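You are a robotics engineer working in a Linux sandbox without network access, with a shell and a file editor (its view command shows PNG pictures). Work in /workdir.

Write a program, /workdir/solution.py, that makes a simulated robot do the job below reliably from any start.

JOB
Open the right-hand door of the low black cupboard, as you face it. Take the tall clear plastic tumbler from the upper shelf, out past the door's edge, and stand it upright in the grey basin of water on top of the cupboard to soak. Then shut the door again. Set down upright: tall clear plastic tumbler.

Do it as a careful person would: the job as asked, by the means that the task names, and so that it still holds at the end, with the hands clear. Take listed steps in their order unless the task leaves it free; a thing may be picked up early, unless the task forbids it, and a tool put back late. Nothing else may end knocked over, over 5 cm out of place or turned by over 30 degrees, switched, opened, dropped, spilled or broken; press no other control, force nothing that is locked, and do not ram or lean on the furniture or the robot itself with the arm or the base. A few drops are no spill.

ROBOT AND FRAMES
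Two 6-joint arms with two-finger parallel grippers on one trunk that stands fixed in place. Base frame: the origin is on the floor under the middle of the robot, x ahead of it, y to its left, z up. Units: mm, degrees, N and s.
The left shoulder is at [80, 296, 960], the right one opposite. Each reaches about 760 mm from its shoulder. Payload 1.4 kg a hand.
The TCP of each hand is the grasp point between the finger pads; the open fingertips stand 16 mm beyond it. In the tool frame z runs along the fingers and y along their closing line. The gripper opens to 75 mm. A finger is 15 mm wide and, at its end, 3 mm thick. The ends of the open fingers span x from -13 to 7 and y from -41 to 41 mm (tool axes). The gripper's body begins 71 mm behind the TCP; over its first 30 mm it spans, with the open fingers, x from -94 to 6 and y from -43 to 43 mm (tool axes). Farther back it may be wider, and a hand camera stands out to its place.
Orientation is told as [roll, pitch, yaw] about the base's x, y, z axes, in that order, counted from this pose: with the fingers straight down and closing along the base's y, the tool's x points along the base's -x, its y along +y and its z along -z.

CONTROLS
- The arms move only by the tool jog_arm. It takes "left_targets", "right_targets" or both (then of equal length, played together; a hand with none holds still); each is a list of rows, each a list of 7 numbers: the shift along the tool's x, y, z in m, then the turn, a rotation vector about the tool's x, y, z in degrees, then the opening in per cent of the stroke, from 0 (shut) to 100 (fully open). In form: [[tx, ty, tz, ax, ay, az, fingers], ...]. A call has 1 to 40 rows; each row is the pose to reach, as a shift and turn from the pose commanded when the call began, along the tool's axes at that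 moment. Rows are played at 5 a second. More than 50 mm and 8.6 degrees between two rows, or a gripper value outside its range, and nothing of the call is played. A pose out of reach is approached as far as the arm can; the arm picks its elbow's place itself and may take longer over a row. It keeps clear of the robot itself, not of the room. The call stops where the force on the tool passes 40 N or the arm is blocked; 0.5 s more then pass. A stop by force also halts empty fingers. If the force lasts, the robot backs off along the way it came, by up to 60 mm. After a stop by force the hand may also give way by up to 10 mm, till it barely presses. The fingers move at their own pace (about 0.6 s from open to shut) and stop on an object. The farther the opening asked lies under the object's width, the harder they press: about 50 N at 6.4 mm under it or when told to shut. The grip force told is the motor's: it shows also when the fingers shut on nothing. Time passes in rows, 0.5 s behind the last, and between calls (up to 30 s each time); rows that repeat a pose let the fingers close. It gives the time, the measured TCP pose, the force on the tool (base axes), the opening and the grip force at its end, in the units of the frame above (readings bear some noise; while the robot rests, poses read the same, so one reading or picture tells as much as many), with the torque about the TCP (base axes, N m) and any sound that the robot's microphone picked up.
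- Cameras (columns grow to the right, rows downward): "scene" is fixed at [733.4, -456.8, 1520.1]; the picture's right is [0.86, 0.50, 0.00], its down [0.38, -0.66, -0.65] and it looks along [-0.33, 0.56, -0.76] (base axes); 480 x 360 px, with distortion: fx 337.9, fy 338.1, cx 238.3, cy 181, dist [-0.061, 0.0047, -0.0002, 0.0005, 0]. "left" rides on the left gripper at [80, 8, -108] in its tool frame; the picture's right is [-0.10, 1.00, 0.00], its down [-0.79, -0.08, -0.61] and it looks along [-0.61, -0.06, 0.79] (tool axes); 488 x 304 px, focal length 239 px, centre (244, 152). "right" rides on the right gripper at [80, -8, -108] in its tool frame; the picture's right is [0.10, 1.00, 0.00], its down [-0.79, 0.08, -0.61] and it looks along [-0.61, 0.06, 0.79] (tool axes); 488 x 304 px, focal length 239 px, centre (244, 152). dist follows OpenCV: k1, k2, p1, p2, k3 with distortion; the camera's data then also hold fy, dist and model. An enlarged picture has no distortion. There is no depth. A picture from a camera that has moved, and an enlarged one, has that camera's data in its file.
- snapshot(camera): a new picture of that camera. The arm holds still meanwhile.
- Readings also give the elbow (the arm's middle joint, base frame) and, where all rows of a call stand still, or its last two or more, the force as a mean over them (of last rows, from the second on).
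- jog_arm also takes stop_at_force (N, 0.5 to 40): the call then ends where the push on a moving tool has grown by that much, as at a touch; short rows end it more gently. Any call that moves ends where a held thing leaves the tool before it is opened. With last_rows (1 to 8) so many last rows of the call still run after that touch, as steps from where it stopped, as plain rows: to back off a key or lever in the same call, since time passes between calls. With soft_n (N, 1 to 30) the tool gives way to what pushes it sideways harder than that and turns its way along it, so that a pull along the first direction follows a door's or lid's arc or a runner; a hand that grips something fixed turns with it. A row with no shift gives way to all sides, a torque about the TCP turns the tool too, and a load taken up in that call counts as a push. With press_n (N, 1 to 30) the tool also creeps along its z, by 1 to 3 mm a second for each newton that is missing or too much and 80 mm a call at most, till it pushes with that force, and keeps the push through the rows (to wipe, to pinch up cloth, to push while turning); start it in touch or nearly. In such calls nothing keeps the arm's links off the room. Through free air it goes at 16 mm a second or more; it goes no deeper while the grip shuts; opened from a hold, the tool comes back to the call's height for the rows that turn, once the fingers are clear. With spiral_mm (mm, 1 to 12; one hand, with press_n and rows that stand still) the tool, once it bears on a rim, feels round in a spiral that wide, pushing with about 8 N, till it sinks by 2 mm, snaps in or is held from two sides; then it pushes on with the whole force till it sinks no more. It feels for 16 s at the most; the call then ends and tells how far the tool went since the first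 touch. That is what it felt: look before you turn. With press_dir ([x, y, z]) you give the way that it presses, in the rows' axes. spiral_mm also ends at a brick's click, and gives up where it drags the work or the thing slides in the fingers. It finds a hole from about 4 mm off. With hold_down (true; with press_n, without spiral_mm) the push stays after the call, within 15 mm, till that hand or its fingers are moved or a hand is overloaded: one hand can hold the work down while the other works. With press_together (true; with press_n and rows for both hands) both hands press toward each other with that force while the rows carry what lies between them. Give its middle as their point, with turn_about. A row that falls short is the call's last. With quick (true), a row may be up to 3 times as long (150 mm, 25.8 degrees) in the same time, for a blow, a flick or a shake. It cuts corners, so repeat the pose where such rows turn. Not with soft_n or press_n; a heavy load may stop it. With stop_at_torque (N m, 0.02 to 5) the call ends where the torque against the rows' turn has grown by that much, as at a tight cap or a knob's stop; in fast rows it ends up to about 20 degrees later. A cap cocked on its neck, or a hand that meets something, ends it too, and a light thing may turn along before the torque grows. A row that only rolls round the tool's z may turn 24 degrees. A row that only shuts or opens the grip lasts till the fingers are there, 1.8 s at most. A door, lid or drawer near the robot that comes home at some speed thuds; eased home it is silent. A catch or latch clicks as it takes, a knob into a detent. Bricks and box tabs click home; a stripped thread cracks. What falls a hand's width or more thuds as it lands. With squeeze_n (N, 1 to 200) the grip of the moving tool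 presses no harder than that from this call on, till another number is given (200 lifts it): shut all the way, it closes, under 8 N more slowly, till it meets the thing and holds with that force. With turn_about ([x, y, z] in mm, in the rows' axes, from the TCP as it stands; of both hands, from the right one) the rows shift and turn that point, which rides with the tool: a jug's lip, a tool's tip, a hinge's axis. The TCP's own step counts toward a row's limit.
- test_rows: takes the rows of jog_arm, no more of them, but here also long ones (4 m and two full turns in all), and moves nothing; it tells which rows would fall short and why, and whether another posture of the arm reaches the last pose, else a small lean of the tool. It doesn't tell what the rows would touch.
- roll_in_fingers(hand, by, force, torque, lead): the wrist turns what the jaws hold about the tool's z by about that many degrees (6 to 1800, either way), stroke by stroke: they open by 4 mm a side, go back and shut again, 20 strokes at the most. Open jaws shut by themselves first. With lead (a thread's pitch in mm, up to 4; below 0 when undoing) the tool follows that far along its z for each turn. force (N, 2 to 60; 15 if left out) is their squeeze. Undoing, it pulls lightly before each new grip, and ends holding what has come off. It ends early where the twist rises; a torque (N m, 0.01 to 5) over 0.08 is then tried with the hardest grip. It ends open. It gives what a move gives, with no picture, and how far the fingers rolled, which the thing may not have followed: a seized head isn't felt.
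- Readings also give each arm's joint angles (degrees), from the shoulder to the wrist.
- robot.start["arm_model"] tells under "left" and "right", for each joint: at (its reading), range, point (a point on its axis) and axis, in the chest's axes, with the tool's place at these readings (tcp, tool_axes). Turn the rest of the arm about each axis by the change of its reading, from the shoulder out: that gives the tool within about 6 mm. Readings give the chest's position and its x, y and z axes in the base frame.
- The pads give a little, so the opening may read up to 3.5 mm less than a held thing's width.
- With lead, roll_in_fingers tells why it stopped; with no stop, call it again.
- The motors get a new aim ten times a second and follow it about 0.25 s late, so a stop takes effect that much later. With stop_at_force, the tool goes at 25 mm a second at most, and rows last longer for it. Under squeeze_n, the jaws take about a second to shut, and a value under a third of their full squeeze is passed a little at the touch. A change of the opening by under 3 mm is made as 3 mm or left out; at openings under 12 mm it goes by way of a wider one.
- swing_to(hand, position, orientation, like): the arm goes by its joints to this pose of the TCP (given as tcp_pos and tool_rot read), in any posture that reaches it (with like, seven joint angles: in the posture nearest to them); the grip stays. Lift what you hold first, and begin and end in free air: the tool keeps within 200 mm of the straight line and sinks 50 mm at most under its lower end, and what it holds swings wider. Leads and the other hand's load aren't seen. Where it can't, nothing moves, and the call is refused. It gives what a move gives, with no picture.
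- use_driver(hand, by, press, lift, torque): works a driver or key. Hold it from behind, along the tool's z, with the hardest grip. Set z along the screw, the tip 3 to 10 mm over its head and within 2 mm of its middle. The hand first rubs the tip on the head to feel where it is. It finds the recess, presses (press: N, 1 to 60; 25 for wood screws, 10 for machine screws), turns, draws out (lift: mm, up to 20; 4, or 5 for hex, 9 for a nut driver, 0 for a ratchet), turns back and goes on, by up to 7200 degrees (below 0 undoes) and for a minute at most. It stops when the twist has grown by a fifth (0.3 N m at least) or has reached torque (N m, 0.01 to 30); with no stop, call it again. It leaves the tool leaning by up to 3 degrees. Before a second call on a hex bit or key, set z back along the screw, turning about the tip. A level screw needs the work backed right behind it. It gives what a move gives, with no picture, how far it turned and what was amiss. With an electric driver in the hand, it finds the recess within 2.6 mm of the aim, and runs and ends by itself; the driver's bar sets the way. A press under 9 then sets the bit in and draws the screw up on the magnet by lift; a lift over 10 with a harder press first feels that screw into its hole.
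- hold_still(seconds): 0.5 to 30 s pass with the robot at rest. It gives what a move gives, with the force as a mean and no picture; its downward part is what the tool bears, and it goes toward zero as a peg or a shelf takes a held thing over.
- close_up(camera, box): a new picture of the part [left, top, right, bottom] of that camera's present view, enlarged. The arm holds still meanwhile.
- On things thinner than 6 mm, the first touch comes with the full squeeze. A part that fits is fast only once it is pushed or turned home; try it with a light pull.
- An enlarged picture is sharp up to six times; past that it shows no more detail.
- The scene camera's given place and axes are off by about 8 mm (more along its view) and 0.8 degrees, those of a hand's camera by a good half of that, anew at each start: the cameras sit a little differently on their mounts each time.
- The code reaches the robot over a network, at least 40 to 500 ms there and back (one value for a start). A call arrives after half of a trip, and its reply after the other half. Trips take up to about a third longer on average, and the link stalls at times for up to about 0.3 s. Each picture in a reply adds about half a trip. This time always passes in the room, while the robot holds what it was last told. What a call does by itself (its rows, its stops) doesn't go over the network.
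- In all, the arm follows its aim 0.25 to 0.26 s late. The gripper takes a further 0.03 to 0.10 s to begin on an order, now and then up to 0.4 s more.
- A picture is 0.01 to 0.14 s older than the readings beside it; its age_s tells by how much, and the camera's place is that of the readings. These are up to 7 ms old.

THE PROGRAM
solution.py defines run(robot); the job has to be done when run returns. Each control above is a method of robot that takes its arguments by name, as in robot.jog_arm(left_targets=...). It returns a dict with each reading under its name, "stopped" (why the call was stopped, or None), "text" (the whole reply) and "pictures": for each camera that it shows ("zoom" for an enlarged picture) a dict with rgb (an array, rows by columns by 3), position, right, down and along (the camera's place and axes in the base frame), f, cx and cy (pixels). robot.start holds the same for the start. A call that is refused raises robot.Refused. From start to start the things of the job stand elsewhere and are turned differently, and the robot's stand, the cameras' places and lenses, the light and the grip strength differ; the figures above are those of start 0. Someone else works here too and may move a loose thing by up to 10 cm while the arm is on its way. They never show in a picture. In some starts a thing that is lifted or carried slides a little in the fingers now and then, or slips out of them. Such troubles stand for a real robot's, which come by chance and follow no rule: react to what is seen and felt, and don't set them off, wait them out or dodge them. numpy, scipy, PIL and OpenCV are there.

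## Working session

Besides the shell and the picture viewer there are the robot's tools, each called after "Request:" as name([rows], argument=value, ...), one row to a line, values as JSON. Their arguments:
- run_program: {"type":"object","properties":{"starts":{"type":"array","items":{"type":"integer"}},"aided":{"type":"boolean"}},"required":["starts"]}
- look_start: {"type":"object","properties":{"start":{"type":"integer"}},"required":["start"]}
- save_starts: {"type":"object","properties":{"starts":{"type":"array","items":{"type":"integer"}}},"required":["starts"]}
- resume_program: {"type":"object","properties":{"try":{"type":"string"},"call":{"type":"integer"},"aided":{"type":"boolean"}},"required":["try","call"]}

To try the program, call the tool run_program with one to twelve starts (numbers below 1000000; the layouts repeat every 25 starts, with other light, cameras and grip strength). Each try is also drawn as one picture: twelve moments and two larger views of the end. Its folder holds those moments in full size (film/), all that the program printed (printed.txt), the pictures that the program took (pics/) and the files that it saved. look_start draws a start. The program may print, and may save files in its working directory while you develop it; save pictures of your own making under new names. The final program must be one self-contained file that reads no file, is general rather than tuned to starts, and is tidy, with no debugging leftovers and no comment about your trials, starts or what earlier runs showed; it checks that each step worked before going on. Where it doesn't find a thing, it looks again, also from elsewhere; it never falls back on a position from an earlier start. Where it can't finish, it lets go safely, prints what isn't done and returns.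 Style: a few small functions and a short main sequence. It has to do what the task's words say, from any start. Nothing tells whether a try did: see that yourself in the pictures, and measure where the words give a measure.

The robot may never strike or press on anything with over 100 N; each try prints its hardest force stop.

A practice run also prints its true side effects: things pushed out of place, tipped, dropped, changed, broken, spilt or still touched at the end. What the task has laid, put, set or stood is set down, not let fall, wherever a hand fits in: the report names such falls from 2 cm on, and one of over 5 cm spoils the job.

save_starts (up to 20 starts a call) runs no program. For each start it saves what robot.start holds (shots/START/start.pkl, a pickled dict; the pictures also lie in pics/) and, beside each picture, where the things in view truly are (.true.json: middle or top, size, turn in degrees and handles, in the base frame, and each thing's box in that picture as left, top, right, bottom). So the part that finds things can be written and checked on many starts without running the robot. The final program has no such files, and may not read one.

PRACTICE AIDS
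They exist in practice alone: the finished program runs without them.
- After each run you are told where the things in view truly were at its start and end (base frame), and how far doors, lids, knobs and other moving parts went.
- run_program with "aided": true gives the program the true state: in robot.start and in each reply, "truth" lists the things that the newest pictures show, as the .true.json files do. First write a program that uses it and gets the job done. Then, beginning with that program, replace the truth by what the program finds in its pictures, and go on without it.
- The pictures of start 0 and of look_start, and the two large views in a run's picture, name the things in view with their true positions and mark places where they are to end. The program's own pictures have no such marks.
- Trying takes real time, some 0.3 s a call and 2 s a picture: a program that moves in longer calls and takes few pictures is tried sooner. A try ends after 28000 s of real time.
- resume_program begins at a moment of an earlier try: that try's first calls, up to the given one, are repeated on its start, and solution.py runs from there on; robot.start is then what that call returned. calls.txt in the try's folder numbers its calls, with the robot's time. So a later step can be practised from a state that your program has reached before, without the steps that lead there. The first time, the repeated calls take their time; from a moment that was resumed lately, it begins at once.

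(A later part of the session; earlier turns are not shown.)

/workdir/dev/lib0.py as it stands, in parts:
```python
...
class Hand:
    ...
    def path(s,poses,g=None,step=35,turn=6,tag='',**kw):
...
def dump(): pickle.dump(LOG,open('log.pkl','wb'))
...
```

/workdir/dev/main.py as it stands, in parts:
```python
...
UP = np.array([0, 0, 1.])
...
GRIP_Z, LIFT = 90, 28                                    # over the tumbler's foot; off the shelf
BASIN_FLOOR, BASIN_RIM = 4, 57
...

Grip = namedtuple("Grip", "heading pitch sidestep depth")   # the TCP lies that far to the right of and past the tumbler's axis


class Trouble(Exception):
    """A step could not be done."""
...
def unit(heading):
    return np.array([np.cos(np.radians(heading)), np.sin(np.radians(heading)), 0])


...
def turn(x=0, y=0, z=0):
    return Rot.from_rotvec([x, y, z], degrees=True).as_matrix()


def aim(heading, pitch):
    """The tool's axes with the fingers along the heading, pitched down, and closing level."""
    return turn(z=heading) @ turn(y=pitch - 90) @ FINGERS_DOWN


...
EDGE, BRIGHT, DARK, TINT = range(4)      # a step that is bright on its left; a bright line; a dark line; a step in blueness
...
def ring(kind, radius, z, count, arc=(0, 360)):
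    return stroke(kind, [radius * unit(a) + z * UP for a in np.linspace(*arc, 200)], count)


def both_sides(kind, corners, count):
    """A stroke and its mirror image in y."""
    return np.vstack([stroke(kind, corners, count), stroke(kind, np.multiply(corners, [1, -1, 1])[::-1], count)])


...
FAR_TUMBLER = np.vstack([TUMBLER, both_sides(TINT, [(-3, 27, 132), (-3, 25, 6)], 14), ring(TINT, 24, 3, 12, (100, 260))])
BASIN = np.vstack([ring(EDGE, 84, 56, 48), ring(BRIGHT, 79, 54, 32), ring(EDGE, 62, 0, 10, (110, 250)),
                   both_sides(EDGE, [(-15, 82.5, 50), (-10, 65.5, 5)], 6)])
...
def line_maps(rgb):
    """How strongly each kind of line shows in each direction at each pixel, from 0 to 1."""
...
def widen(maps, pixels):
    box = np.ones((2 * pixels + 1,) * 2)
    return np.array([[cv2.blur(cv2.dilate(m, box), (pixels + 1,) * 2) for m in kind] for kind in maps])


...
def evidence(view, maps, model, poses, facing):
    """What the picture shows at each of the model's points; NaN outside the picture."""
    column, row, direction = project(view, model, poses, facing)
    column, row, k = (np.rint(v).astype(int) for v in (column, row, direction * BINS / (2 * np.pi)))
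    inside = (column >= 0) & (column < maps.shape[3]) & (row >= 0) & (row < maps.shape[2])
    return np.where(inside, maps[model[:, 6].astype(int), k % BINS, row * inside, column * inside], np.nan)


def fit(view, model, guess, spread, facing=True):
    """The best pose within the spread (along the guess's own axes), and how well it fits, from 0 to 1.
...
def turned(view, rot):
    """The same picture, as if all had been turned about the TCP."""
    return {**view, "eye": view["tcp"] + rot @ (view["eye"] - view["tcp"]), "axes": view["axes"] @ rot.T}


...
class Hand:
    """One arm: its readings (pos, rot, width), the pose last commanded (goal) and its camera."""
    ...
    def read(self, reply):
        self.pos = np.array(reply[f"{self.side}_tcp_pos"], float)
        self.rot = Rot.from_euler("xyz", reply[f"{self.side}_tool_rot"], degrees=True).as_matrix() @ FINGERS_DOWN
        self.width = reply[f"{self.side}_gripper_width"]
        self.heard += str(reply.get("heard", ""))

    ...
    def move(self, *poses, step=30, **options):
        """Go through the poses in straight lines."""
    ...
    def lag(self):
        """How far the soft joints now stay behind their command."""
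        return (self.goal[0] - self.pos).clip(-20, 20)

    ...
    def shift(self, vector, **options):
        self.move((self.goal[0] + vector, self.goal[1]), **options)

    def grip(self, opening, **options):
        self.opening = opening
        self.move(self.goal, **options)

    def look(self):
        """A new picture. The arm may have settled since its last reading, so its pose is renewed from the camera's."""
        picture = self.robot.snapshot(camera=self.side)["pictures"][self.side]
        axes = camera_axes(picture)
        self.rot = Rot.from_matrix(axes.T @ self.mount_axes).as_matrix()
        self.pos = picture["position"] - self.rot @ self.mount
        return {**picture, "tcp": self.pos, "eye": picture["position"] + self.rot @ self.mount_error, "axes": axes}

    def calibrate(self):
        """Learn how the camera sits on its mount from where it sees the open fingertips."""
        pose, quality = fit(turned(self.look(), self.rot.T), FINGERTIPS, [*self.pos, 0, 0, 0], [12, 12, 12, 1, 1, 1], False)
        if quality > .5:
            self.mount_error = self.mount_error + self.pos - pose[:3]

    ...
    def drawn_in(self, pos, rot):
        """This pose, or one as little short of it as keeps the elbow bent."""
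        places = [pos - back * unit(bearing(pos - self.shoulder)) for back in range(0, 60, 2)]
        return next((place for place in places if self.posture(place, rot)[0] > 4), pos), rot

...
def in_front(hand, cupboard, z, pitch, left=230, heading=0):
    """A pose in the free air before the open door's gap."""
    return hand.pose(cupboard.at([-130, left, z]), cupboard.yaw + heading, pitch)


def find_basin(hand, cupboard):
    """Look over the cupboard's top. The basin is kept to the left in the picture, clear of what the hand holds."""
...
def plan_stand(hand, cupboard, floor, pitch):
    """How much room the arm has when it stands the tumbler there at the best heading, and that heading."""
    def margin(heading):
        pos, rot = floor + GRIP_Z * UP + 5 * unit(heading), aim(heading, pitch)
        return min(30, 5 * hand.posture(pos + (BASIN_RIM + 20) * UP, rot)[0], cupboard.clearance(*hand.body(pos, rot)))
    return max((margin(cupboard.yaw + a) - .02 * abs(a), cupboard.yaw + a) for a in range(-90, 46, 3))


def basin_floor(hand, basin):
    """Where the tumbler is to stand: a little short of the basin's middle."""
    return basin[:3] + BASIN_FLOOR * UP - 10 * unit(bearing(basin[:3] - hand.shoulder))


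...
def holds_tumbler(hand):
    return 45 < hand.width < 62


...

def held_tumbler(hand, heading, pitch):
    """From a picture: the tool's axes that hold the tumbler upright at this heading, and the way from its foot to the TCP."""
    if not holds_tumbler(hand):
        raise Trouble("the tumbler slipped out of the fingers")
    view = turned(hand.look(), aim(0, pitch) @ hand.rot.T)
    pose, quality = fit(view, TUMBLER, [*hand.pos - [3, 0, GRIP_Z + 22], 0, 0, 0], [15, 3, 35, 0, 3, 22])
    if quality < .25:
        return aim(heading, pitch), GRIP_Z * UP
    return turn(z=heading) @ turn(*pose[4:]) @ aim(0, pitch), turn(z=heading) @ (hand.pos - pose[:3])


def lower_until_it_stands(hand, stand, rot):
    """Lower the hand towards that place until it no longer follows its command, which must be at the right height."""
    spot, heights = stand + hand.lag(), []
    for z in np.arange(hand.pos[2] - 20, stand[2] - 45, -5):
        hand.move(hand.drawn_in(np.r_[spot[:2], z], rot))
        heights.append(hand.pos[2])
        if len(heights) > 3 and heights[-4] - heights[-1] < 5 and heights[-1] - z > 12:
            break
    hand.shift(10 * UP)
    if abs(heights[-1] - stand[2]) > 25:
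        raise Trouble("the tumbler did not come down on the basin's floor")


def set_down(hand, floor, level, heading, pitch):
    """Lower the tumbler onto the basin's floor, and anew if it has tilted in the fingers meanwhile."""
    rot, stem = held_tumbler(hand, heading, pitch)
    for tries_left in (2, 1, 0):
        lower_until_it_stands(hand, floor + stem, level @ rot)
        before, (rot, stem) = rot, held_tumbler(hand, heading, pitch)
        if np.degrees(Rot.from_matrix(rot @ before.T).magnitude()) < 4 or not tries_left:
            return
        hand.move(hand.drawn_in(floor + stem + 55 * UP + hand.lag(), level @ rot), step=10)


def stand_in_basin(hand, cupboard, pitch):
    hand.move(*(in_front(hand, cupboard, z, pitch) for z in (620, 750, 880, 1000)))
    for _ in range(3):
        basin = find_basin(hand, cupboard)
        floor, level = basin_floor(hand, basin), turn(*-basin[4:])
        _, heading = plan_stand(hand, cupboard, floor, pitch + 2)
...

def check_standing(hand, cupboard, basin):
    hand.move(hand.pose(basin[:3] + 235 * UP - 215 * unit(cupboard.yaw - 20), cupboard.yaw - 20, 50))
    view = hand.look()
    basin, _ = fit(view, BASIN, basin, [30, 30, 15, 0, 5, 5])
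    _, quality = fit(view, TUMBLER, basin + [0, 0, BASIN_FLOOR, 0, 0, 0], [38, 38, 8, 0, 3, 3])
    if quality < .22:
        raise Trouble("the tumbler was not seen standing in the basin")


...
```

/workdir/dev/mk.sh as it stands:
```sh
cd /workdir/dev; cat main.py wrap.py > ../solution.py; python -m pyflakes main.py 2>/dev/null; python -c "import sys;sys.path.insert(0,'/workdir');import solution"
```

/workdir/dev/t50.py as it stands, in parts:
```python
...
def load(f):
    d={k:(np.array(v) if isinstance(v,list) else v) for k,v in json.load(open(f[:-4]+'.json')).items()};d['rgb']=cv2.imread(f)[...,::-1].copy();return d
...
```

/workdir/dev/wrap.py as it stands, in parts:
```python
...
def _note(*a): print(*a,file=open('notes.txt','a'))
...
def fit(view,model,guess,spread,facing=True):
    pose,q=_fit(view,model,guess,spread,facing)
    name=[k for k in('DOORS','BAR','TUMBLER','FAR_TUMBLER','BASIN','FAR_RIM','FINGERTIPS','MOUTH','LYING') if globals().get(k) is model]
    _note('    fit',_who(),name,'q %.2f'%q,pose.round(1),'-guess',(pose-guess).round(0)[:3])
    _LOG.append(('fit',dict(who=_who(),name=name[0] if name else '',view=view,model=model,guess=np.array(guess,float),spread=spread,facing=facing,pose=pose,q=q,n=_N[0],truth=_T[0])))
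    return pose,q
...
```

View /workdir/pics/sheet.png

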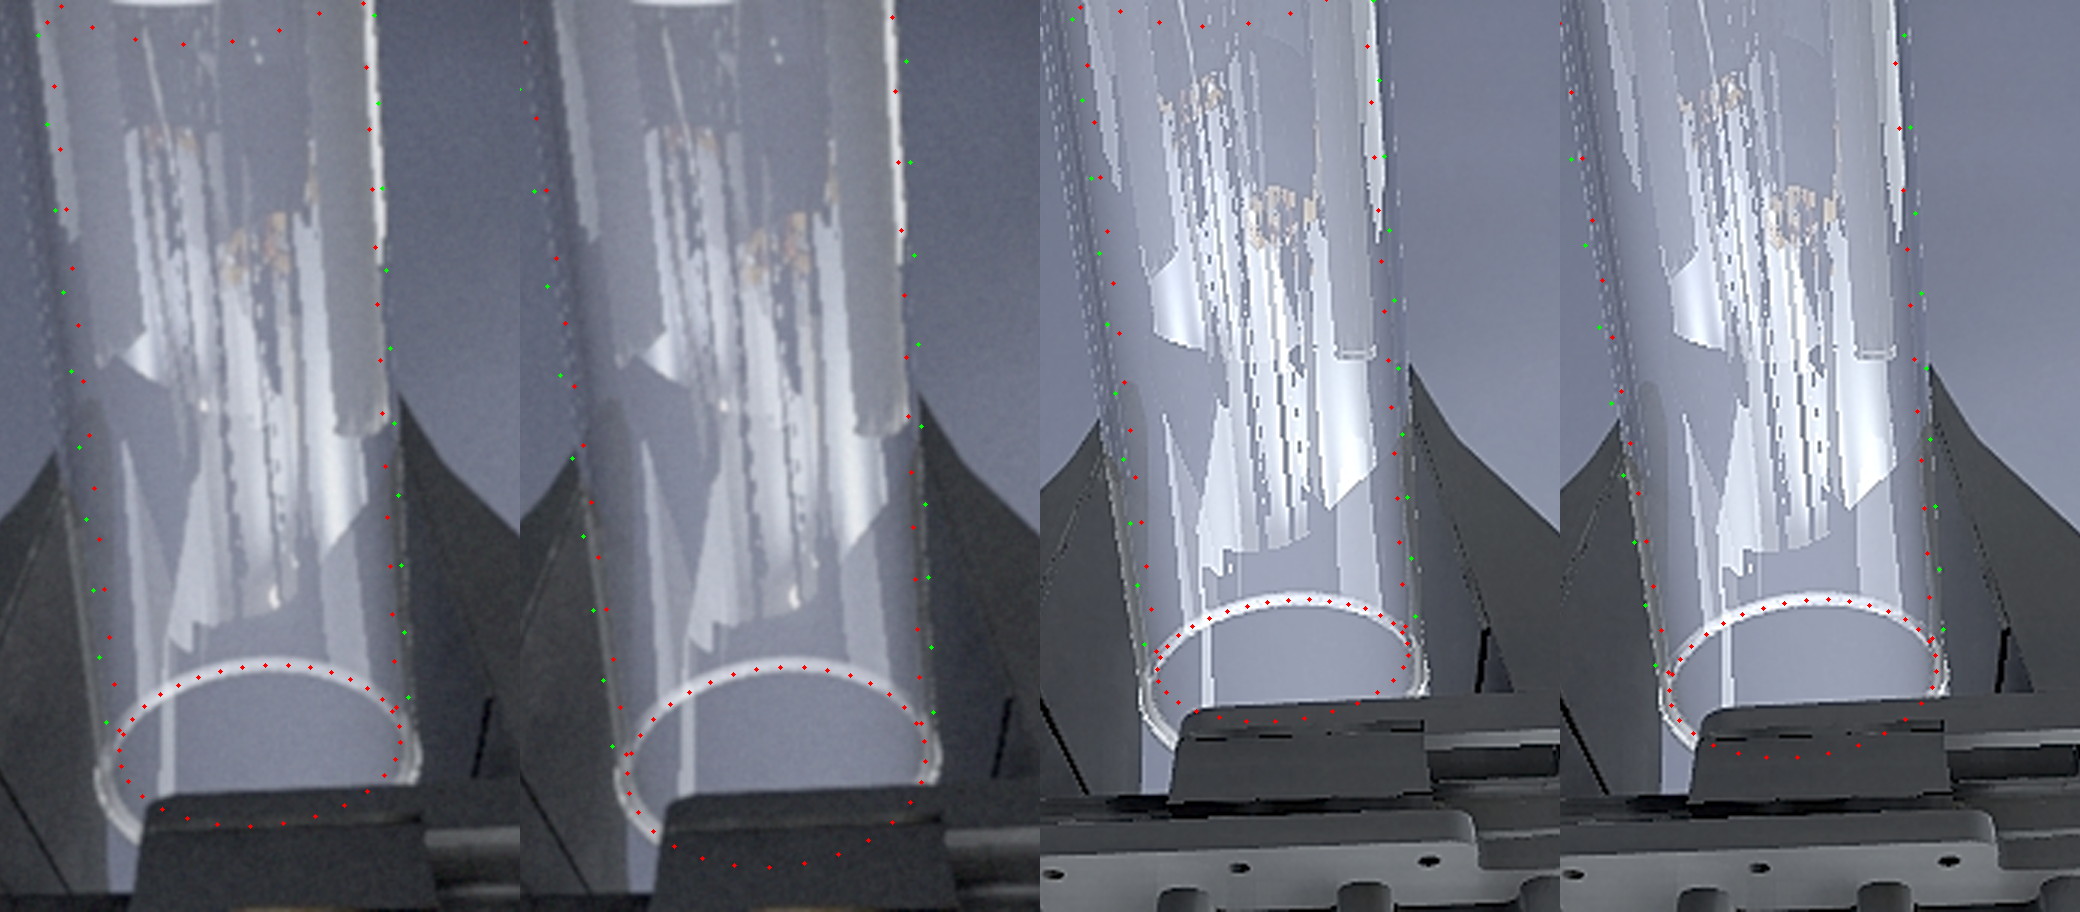

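```bash
cd /workdir/dev && cat > t52.py <<'E'
import pickle,glob,numpy as np,sys
import main as M
from main import ring,both_sides,BRIGHT,EDGE
from multiprocessing import Pool
D={}
for s,out in pickle.load(open('t50.pkl','rb')): D['034_%d'%s]=[(o['view'],np.r_[o['pos']-[3,0,112],0,0,0]) for o in out]
for r in sorted(glob.glob('/workdir/runs/03[0-3]_*')):
    try: L=pickle.load(open(r+'/log.pkl','rb'))
    except Exception: continue
    D[r.split('/')[-1].replace('start','')]=[(o['view'],o['guess']) for k,o in L if k=='fit' and o['who']=='held_tumbler'][:4]
sides=np.vstack([both_sides(BRIGHT, [(-3, 26.5, 138), (-3, 25, 6)], 14),both_sides(EDGE, [(-3, 28.8, 138), (-3, 26.6, 6)], 10)])
V={'A':M.TUMBLER,
 'B':np.vstack([ring(BRIGHT,27,137.5,60,(60,300)),sides]),
 'C':np.vstack([ring(BRIGHT,27,137.5,120,(60,300)),sides]),
 'D':ring(BRIGHT,27,137.5,60,(50,310)),
 'E':np.vstack([ring(BRIGHT,27,137.5,100,(45,315)),both_sides(BRIGHT, [(-3, 28.3, 138), (-3, 26.3, 6)], 14),both_sides(EDGE, [(-3, 28.8, 138), (-3, 26.6, 6)], 10)]),
}
def job(a):
    k,v=a;o=[]
    for view,g in D[k]:
        p,q=M.fit(view,V[v],g,[15,3,35,0,3,22]);o.append([*(view['tcp']-p[:3]),*p[4:],q])
    return np.array(o)
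if __name__=='__main__':
    R={}
    with Pool(8) as P:
        for v in sys.argv[1:] or V:
            R[v]=dict(zip(D,P.map(job,[(k,v) for k in D])))
            dev=np.vstack([o-np.median(o,0) for o in R[v].values()]);q=np.hstack([o[:,5] for o in R[v].values()])
            print(v,'n',len(dev),'tilt dev >3,>5,>8:',[(abs(dev[:,4])>t).sum().item() for t in(3,5,8)],'depth>6',(abs(dev[:,0])>6).sum(),'stem>6',(abs(dev[:,2])>6).sum(),'q %.2f..%.2f'%(q.min(),q.max()),'median tilt',np.median(np.hstack([o[:,4] for o in R[v].values()])).round(1),'sd of start medians',np.std([np.median(o[:,4]) for o in R[v].values()]).round(1))
    pickle.dump(R,open('t52.pkl','wb'))
E
nproc; time python t52.py
```

```text
2
A n 107 tilt dev >3,>5,>8: [11, 4, 1] depth>6 7 stem>6 1 q 0.32..0.60 median tilt 1.5 sd of start medians 2.4
B n 107 tilt dev >3,>5,>8: [10, 3, 1] depth>6 1 stem>6 1 q 0.30..0.68 median tilt 3.4 sd of start medians 2.4
C n 107 tilt dev >3,>5,>8: [9, 2, 2] depth>6 0 stem>6 2 q 0.29..0.74 median tilt 3.5 sd of start medians 2.3
D n 107 tilt dev >3,>5,>8: [7, 3, 3] depth>6 2 stem>6 2 q 0.37..0.88 median tilt 2.8 sd of start medians 2.4
E n 107 tilt dev >3,>5,>8: [3, 3, 2] depth>6 3 stem>6 2 q 0.33..0.70 median tilt 3.0 sd of start medians 2.3
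real	3m21.064s
user	5m46.920s
sys	0m43.802s
```

```bash
cd /workdir/dev && python - <<'E'
import pickle,numpy as np
R=pickle.load(open('t52.pkl','rb'))
for k in R['A']:
    bad=[v for v in 'ACE' if np.ptp(R[v][k][:,4])>4.5 or np.ptp(R[v][k][:,2])>8]
    if bad: print(k,' || '.join(v+' '+' '.join('%d/%d/%d'%(o[0],o[2],o[4]) for o in R[v][k].round()) for v in 'ACE'))
for v in 'ABCDE':
    d=np.array([o[0]-o[1] for o in R[v].values()]);print(v,'first-hover tilt diff sd %.1f max %.1f'%(d[:,4].std(),abs(d[:,4]).max()),'hover q min %.2f'%min(o[1,5] for o in R[v].values()),'hover tilts',np.sort([o[1,4] for o in R[v].values()]).round().astype(int).tolist())
E
```

```text
034_300 A 0/89/2 9/88/-3 9/88/-3 9/88/-3 || C 8/90/0 4/90/4 9/90/-1 8/89/-2 || E 7/90/1 9/90/-2 10/90/-4 8/90/-1
034_304 A 8/91/0 -5/87/4 9/89/-3 || C 9/91/3 7/90/4 7/91/3 || E 9/91/2 9/91/2 10/91/-1
034_305 A 2/94/5 -10/89/6 7/92/1 8/92/-1 || C 10/93/1 8/92/1 8/92/2 9/92/0 || E 8/92/2 9/92/-1 7/92/1 9/91/-1
034_309 A 7/91/-1 8/91/-3 -2/144/18 || C 6/92/3 8/92/1 7/144/17 || E 6/92/1 7/92/2 2/144/17
034_310 A -1/87/-2 -1/90/1 2/89/1 2/89/1 || C 0/90/2 -1/90/5 3/88/0 2/88/1 || E 0/89/0 0/90/3 2/89/1 2/88/0
034_311 A 9/93/1 -7/87/10 12/90/4 || C 8/92/3 13/91/5 12/90/6 || E 9/93/2 13/91/5 12/90/5
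032_215 A 6/91/2 8/90/-1 7/89/-2 || C 6/92/4 7/91/3 7/90/2 || E 6/92/4 6/92/3 6/91/2
032_219 A 7/90/3 2/87/2 8/89/1 || C 7/90/4 9/90/3 12/140/21 || E 6/90/5 8/92/5 -6/140/22
032_224 A 1/90/4 0/90/4 2/89/7 || C 1/91/6 1/91/6 1/90/11 || E 1/91/5 3/92/4 2/89/7
033_226 A 8/90/1 10/90/2 10/90/1 -1/85/7 || C 8/91/4 10/90/3 10/91/4 11/90/8 || E 8/91/3 10/90/3 9/91/3 -8/86/11
A first-hover tilt diff sd 2.5 max 9.1 hover q min 0.33 hover tilts [-3, -3, -2, -2, -1, -1, -1, 0, 0, 1, 1, 1, 1, 2, 2, 2, 2, 2, 3, 3, 3, 3, 4, 4, 4, 4, 4, 5, 5, 5, 6, 9, 10]
B first-hover tilt diff sd 1.8 max 4.9 hover q min 0.31 hover tilts [-1, 0, 1, 2, 2, 2, 2, 2, 3, 3, 3, 3, 3, 3, 4, 4, 4, 4, 4, 4, 5, 5, 5, 5, 5, 6, 6, 6, 6, 7, 7, 9, 11]
C first-hover tilt diff sd 1.5 max 3.6 hover q min 0.31 hover tilts [1, 1, 1, 2, 3, 3, 3, 3, 3, 3, 3, 3, 4, 4, 4, 4, 4, 4, 5, 5, 5, 5, 5, 5, 5, 5, 6, 6, 6, 7, 7, 7, 11]
D first-hover tilt diff sd 1.7 max 5.5 hover q min 0.37 hover tilts [-4, -3, -1, -1, 0, 1, 1, 1, 2, 2, 2, 3, 3, 3, 3, 3, 3, 3, 4, 4, 4, 4, 4, 4, 4, 5, 5, 5, 5, 6, 6, 8, 10]
E first-hover tilt diff sd 1.5 max 3.6 hover q min 0.33 hover tilts [-2, -2, -1, 0, 0, 2, 2, 2, 2, 3, 3, 3, 3, 3, 3, 3, 3, 3, 4, 4, 4, 4, 4, 4, 4, 5, 5, 5, 6, 6, 7, 8, 10]
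```

```bash
cd /workdir/dev && cat > t53.py <<'E'
import pickle,numpy as np
import main as M
from t52 import D
R=pickle.load(open('t52.pkl','rb'))['E']
RIM=M.ring(M.BRIGHT,27,137.5,100,(45,315))
for name,model,w in (('all,1',RIM,1),('near,1',RIM[25:75],1),('near,2',RIM[25:75],2)):
    rows=[]
    for k,L in D.items():
        if len(L)<3 or k.startswith('033'): continue
        v,_=L[1];o=R[k][1];pose=np.r_[v['tcp']-o[:3],0,o[3:5]]
        a,b=(M.widen(M.line_maps(x[0]['rgb']),w) for x in L[1:3])
        e=lambda m,d:np.nanmean(M.evidence(v,m,model,(pose+d)[None],True))
        ref=e(a,0)
        rows.append([e(b,np.array(d))/ref for d in ([0]*6,[0,0,0,0,0,5],[0,0,0,0,0,-5],[0,0,0,0,0,9],[0,0,0,0,0,-9],[0,0,8,0,0,0],[0,0,20,0,0,0])])
    r=np.array(rows);print(name,len(r),'unmoved sorted',np.sort(r[:,0]).round(2)[:6],'\n   moved median',np.median(r[:,1:],0).round(2),'max',r[:,1:].max(0).round(2))
E
python t53.py
```

```text
all,1 29 unmoved sorted [0.3  0.64 0.73 0.78 0.82 0.92] 
   moved median [0.74 0.46 0.4  0.15 0.12 0.09] max [0.93 0.94 0.96 0.61 0.21 0.23]
near,1 29 unmoved sorted [0.06 0.27 0.32 0.4  0.63 0.75] 
   moved median [0.79 0.3  0.34 0.05 0.18 0.17] max [1.15 0.82 1.03 0.69 0.6  0.56]
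near,2 29 unmoved sorted [0.11 0.56 0.68 0.76 0.78 0.81] 
   moved median [0.91 0.75 0.72 0.27 0.32 0.33] max [1.21 0.99 1.15 0.81 0.88 0.72]
```

```bash
cd /workdir/dev && cp main.py main_v5.py && python - <<'E'
s=open('main.py').read()
def rep(a,b):
    global s
    assert s.count(a)==1,a
    s=s.replace(a,b)
rep('''Grip = namedtuple("Grip", "heading pitch sidestep depth")   # the TCP lies that far to the right of and past the tumbler's axis
''','''Grip = namedtuple("Grip", "heading pitch sidestep depth")   # the TCP lies that far right of and past the tumbler's axis
Hold = namedtuple("Hold", "rot stem view pose")             # tool axes that keep it upright; its foot to the TCP; its sighting
''')
rep('''BASIN = np.vstack([ring(EDGE, 84''','''RIM = ring(BRIGHT, 27, 137.5, 100, (45, 315))
HELD_TUMBLER = np.vstack([RIM, both_sides(BRIGHT, [(-3, 28.3, 138), (-3, 26.3, 6)], 14),
                          both_sides(EDGE, [(-3, 28.8, 138), (-3, 26.6, 6)], 10)])
BASIN = np.vstack([ring(EDGE, 84''')
a=s.index('def held_tumbler');b=s.index('def check_standing')
s=s[:a]+'''def held_tumbler(hand, heading, pitch):
    """How the tumbler sits in the fingers, by a picture, for standing it at this heading."""
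    if not holds_tumbler(hand):
        raise Trouble("the tumbler slipped out of the fingers")
    view = turned(hand.look(), aim(0, pitch) @ hand.rot.T)
    pose, quality = fit(view, HELD_TUMBLER, [*hand.pos - [3, 0, GRIP_Z + 22], 0, 0, 0], [15, 3, 35, 0, 3, 22])
    if quality < .25:
        pose = np.r_[hand.pos - GRIP_Z * UP, 0, 0, 0]
    return Hold(turn(z=heading) @ turn(*pose[4:]) @ aim(0, pitch), turn(z=heading) @ (hand.pos - pose[:3]), view, pose)


def hold_has_lasted(hand, hold):
    """Whether a new picture shows the tumbler's rim at the same place in the fingers."""
    then, now = (np.nanmean(evidence(hold.view, widen(line_maps(view["rgb"]), 1), RIM, hold.pose[None], True))
                 for view in (hold.view, hand.look()))
    return now > .55 * then


def lower_until_it_stands(hand, stand, rot):
    """Lower the hand towards that place until it no longer follows its command, which must be at the right height."""
    spot, heights = stand + hand.lag(), []
    for z in np.arange(hand.pos[2] - 20, stand[2] - 45, -5):
        hand.move(hand.drawn_in(np.r_[spot[:2], z], rot))
        heights.append(hand.pos[2])
        if len(heights) > 3 and heights[-4] - heights[-1] < 5 and heights[-1] - z > 12:
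            break
    if abs(hand.pos[2] - stand[2]) >= 25:
        raise Trouble("the tumbler did not come down on the basin's floor")
    hand.shift(10 * UP)


def set_down(hand, floor, level, heading, pitch):
    """Lower the tumbler onto the basin's floor, and anew if it has shifted in the fingers meanwhile."""
    hover = hand.goal
    for tries_left in (2, 1, 0):
        hold = held_tumbler(hand, heading, pitch)
        lower_until_it_stands(hand, floor + hold.stem, level @ hold.rot)
        if not tries_left or hold_has_lasted(hand, hold):
            return
        hand.move(hover, step=15)


def stand_in_basin(hand, cupboard, pitch):
    hand.move(*(in_front(hand, cupboard, z, pitch) for z in (620, 750, 880, 1000)))
    for _ in range(3):
        basin = find_basin(hand, cupboard)
        floor, level = basin_floor(hand, basin), turn(*-basin[4:])
        _, heading = plan_stand(hand, cupboard, floor, pitch + 2)
        hold = held_tumbler(hand, heading, pitch)
        over = floor + hold.stem + (BASIN_RIM + 35) * UP
        before = hand.pose(over + 10 * UP - 150 * unit(cupboard.yaw), heading, pitch)
        hand.move(before)
        hand.move(hand.drawn_in(over + hand.lag(), level @ hold.rot))
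        hover = hand.goal
        try:
            set_down(hand, floor, level, heading, pitch)
        except Trouble:
            hand.move(hover, step=15)
            hand.move(before)
        else:
            hand.grip(100)
            hand.shift(-65 * unit(heading) + 65 * UP, step=12)
            hand.move(before)
            return basin
    raise Trouble("the tumbler could not be set into the basin")


'''+s[b:]
open('main.py','w').write(s)
w=open('wrap.py').read()
w=w.replace("'LYING')","'LYING','HELD_TUMBLER')")
if '_hl=' not in w:
    w+='''
_hl=hold_has_lasted
def hold_has_lasted(hand,hold):
    v=hand.look();a,b=(np.nanmean(evidence(hold.view,widen(line_maps(x['rgb']),1),RIM,hold.pose[None],True)) for x in(hold.view,v))
    r=_hl(hand,hold);_note('    lasted %.2f'%(b/a),r);return r
'''
open('wrap.py','w').write(w)
E
cat rep.py; sh mk.sh; cd ..; python - <<'E'
import sys,pickle,numpy as np
sys.path.insert(0,'dev')
import main as M, t50, glob
r=t50.R(pickle.load(open('shots/309/start.pkl','rb')));h=M.Hand(r,'left');h.width=54
fs=sorted(glob.glob('runs/034_start309/pics/*left.png'))
r.pic=t50.load(fs[2]);h.calibrate();r.pic=t50.load(fs[-2]);hold=M.held_tumbler(h,10,16);print(hold.stem.round(),hold.pose[4:].round())
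r.pic=t50.load(fs[-1]);print(M.hold_has_lasted(h,hold))
E
```

```text
"""compact report of runs"""
import sys,glob,pickle,re,numpy as np
np.set_printoptions(suppress=True,precision=0,linewidth=220)
for pat in sys.argv[1:]:
  for r in sorted(glob.glob('/workdir/runs/'+pat),key=lambda r:(r.split('/')[-1][:3],int(r.split('start')[-1]))):
    L=pickle.load(open(r+'/log.pkl','rb'));N=open(r+'/notes.txt').read().split('\n')
    q={}
    for k,o in L:
        if k=='fit': q.setdefault(o['who'][:6]+o['name'][0],[]).append('%.0f'%(100*o['q']))
    print(r.split('/')[-1],' '.join(k+':'+','.join(v) for k,v in q.items()))
    for l in N:
        if 'plan' in l or 'STOP' in l or 'out of' in l or 'thud' in l or 'leant' in l: print('     ',re.sub(' +',' ',l)[:220])
    seen=[]
    for k,o in L:
        if k=='fit' and o['truth'] and o['who'] in('find_basin','find_tumbler','close_in','find_cupboard'):
            for t in o['truth']:
                if t['name']=='tall tumbler' and t['centre'][2]<700 and (not seen or np.abs(np.subtract(seen[-1][1],t['centre'])).max()>2): seen.append((o['n'],t['centre']))
    if seen: print('      tumbler',seen)
    w=[o['left_gripper_width'] for k,o in L if k=='jog_arm' and 40<o['left_gripper_width']<70]
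    if w: print('      width %.1f..%.1f'%(min(w),max(w)),'stems',[round(o['view']['tcp'][2]-o['pose'][2]) for k,o in L if k=='fit' and o['who']=='held_tumbler'],'tilts',[o['pose'][4:].round().tolist() for k,o in L if k=='fit' and o['who']=='held_tumbler'])
    c=[l for l in N if 'shut_door' in l]
    if c: print('      shut calls',len(c),'click at',[i for i,l in enumerate(c) if 'click' in l])
    p=open(r+'/printed.txt').read().strip()
    if p: print('      PRINTED',p[-300:])
[ 7.  1. 92.] [-0.  1.]
True
```

```bash
cd /workdir/dev && cat > fault3.py <<'E'


# ======== development: the first check reports a shift, to exercise the re-lowering
_S={'n':0};_hl2=hold_has_lasted
def hold_has_lasted(hand,hold):
    _S['n']+=1
    return _hl2(hand,hold) and _S['n']>1
E
sed -i "s/if 'plan' in l or/if 'lasted' in l or/" rep.py
cat main.py wrap.py fault3.py > ../solution.py; python -c "import sys;sys.path.insert(0,'/workdir');import solution;print('ok')"
```

```text
ok
```

Request:
run_program(starts=[309,305,306])

```text
start 309: the program ran to its end; ended at 138 s after 113 calls; force stops 0; side effects: none; picture: runs/036_start309/film.png
truly, at the start (base frame, mm): right black cupboard door middle [569.0, 118.0, 441.0], turned to 0.0 degrees (shut 0.0, open 108.0); carton front flap middle [468.0, 395.0, 998.0], turned to -0.0 degrees (shut 0.0, open 200.0); carton right flap middle [537.0, 363.0, 994.0], turned to -0.0 degrees (shut 0.0, open 200.0); spares carton middle [502.0, 417.0, 896.0], turned -57.0 degrees; carton back flap middle [536.0, 439.0, 998.0], turned to -0.0 degrees (shut 0.0, open 200.0)
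truly, at the end (base frame, mm): right black cupboard door middle [569.0, 118.0, 441.0], turned to 0.0 degrees (shut 0.0, open 108.0); tall tumbler middle [768.0, 237.0, 874.0], turned -74.0 degrees; water basin top [780.0, 234.0, 804.0], turned 21.0 degrees; carton front flap middle [468.0, 395.0, 998.0], turned to -0.0 degrees (shut 0.0, open 200.0); carton right flap middle [537.0, 363.0, 994.0], turned to -0.0 degrees (shut 0.0, open 200.0); carton back flap middle [536.0, 439.0, 998.0], turned to -0.0 degrees (shut 0.0, open 200.0); spares carton middle [502.0, 417.0, 896.0], turned -57.0 degrees; left black cupboard door middle [287.0, 400.0, 441.0], turned to 0.0 degrees (shut 0.0, open 108.0)
truly, parts that move: right black cupboard door turns from 0 (shut) to 108 (open) degrees: 0 at the start, 0 to 88.6 on the way, 0 at the end; carton front flap turns from 0 (shut) to 200 (open) degrees: -0 at the start, -0 to -0 on the way, -0 at the end; carton right flap turns from 0 (shut) to 200 (open) degrees: -0 at the start, -0 to -0 on the way, -0 at the end; carton back flap turns from 0 (shut) to 200 (open) degrees: -0 at the start, -0 to -0 on the way, -0 at the end; left black cupboard door turns from 0 (shut) to 108 (open) degrees: 0 at the start, 0 to 0 on the way, 0 at the end

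start 305: the program ran to its end; ended at 143 s after 106 calls; force stops 0; side effects: none; picture: runs/036_start305/film.png
truly, at the start (base frame, mm): right black cupboard door middle [499.0, 188.0, 441.0], turned to 0.0 degrees (shut 0.0, open 108.0); water basin top [707.0, 294.0, 804.0], turned -56.0 degrees; carton right flap middle [467.0, 433.0, 994.0], turned to -0.0 degrees (shut 0.0, open 200.0); carton front flap middle [397.0, 466.0, 998.0], turned to -0.0 degrees (shut 0.0, open 200.0); spares carton middle [431.0, 488.0, 896.0], turned -57.0 degrees; carton back flap middle [465.0, 510.0, 998.0], turned to -0.0 degrees (shut 0.0, open 200.0); water basin middle [707.0, 294.0, 829.0], turned -56.0 degrees
truly, at the end (base frame, mm): right black cupboard door middle [499.0, 188.0, 441.0], turned to 0.0 degrees (shut 0.0, open 108.0); tall tumbler middle [718.0, 284.0, 874.0], turned -64.0 degrees; water basin top [707.0, 294.0, 804.0], turned -56.0 degrees; carton front flap middle [397.0, 466.0, 998.0], turned to -0.0 degrees (shut 0.0, open 200.0); carton right flap middle [467.0, 433.0, 994.0], turned to -0.0 degrees (shut 0.0, open 200.0); carton back flap middle [465.0, 510.0, 998.0], turned to -0.0 degrees (shut 0.0, open 200.0); spares carton middle [431.0, 488.0, 896.0], turned -57.0 degrees; left black cupboard door middle [217.0, 470.0, 441.0], turned to 0.0 degrees (shut 0.0, open 108.0)
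truly, parts that move: right black cupboard door turns from 0 (shut) to 108 (open) degrees: 0 at the start, 0 to 89.1 on the way, 0 at the end; carton right flap turns from 0 (shut) to 200 (open) degrees: -0 at the start, -0 to -0 on the way, -0 at the end; carton front flap turns from 0 (shut) to 200 (open) degrees: -0 at the start, -0 to -0 on the way, -0 at the end; carton back flap turns from 0 (shut) to 200 (open) degrees: -0 at the start, -0 to -0 on the way, -0 at the end; left black cupboard door turns from 0 (shut) to 108 (open) degrees: 0 at the start, 0 to 0 on the way, 0 at the end

start 306: the program ran to its end; ended at 147 s after 104 calls; force stops 0; side effects: none; picture: runs/036_start306/film.png
truly, at the start (base frame, mm): right black cupboard door middle [569.0, 118.0, 441.0], turned to 0.0 degrees (shut 0.0, open 108.0); water basin top [787.0, 245.0, 804.0], turned 28.0 degrees; carton front flap middle [468.0, 395.0, 998.0], turned to -0.0 degrees (shut 0.0, open 200.0); carton right flap middle [537.0, 363.0, 994.0], turned to -0.0 degrees (shut 0.0, open 200.0); spares carton middle [502.0, 417.0, 896.0], turned -57.0 degrees; carton back flap middle [536.0, 439.0, 998.0], turned to -0.0 degrees (shut 0.0, open 200.0)
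truly, at the end (base frame, mm): right black cupboard door middle [569.0, 118.0, 441.0], turned to 0.0 degrees (shut 0.0, open 108.0); tall tumbler middle [786.0, 240.0, 874.0], turned -87.0 degrees; water basin top [787.0, 245.0, 804.0], turned 28.0 degrees; carton front flap middle [468.0, 395.0, 998.0], turned to -0.0 degrees (shut 0.0, open 200.0); carton right flap middle [537.0, 363.0, 994.0], turned to -0.0 degrees (shut 0.0, open 200.0); carton back flap middle [536.0, 439.0, 998.0], turned to -0.0 degrees (shut 0.0, open 200.0); spares carton middle [502.0, 417.0, 896.0], turned -57.0 degrees; left black cupboard door middle [287.0, 400.0, 441.0], turned to 0.0 degrees (shut 0.0, open 108.0)
truly, parts that move: right black cupboard door turns from 0 (shut) to 108 (open) degrees: 0 at the start, 0 to 89.4 on the way, 0 at the end; carton front flap turns from 0 (shut) to 200 (open) degrees: -0 at the start, -0 to -0 on the way, -0 at the end; carton right flap turns from 0 (shut) to 200 (open) degrees: -0 at the start, -0 to -0 on the way, -0 at the end; carton back flap turns from 0 (shut) to 200 (open) degrees: -0 at the start, -0 to -0 on the way, -0 at the end; left black cupboard door turns from 0 (shut) to 108 (open) degrees: 0 at the start, 0 to 0 on the way, 0 at the end
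```

```bash
cd /workdir && python dev/rep.py '036*' | grep -v "find_c\|shut calls" | cut -c1-200; sh dev/mk.sh && echo built
```

```text
       lasted 1.04 True
       lasted 1.04 True
      width 54.2..54.2 stems [92, 92, 92] tilts [[-1.0, 0.0], [-0.0, 0.0], [-1.0, -1.0]]
       lasted 1.00 True
       lasted 1.00 True
      width 54.7..54.8 stems [91, 91, 91] tilts [[-0.0, 2.0], [1.0, 1.0], [0.0, 2.0]]
       lasted 0.99 True
       lasted 1.02 True
      width 54.3..54.5 stems [91, 91, 92] tilts [[-0.0, 2.0], [-0.0, 2.0], [-0.0, 3.0]]
built
```

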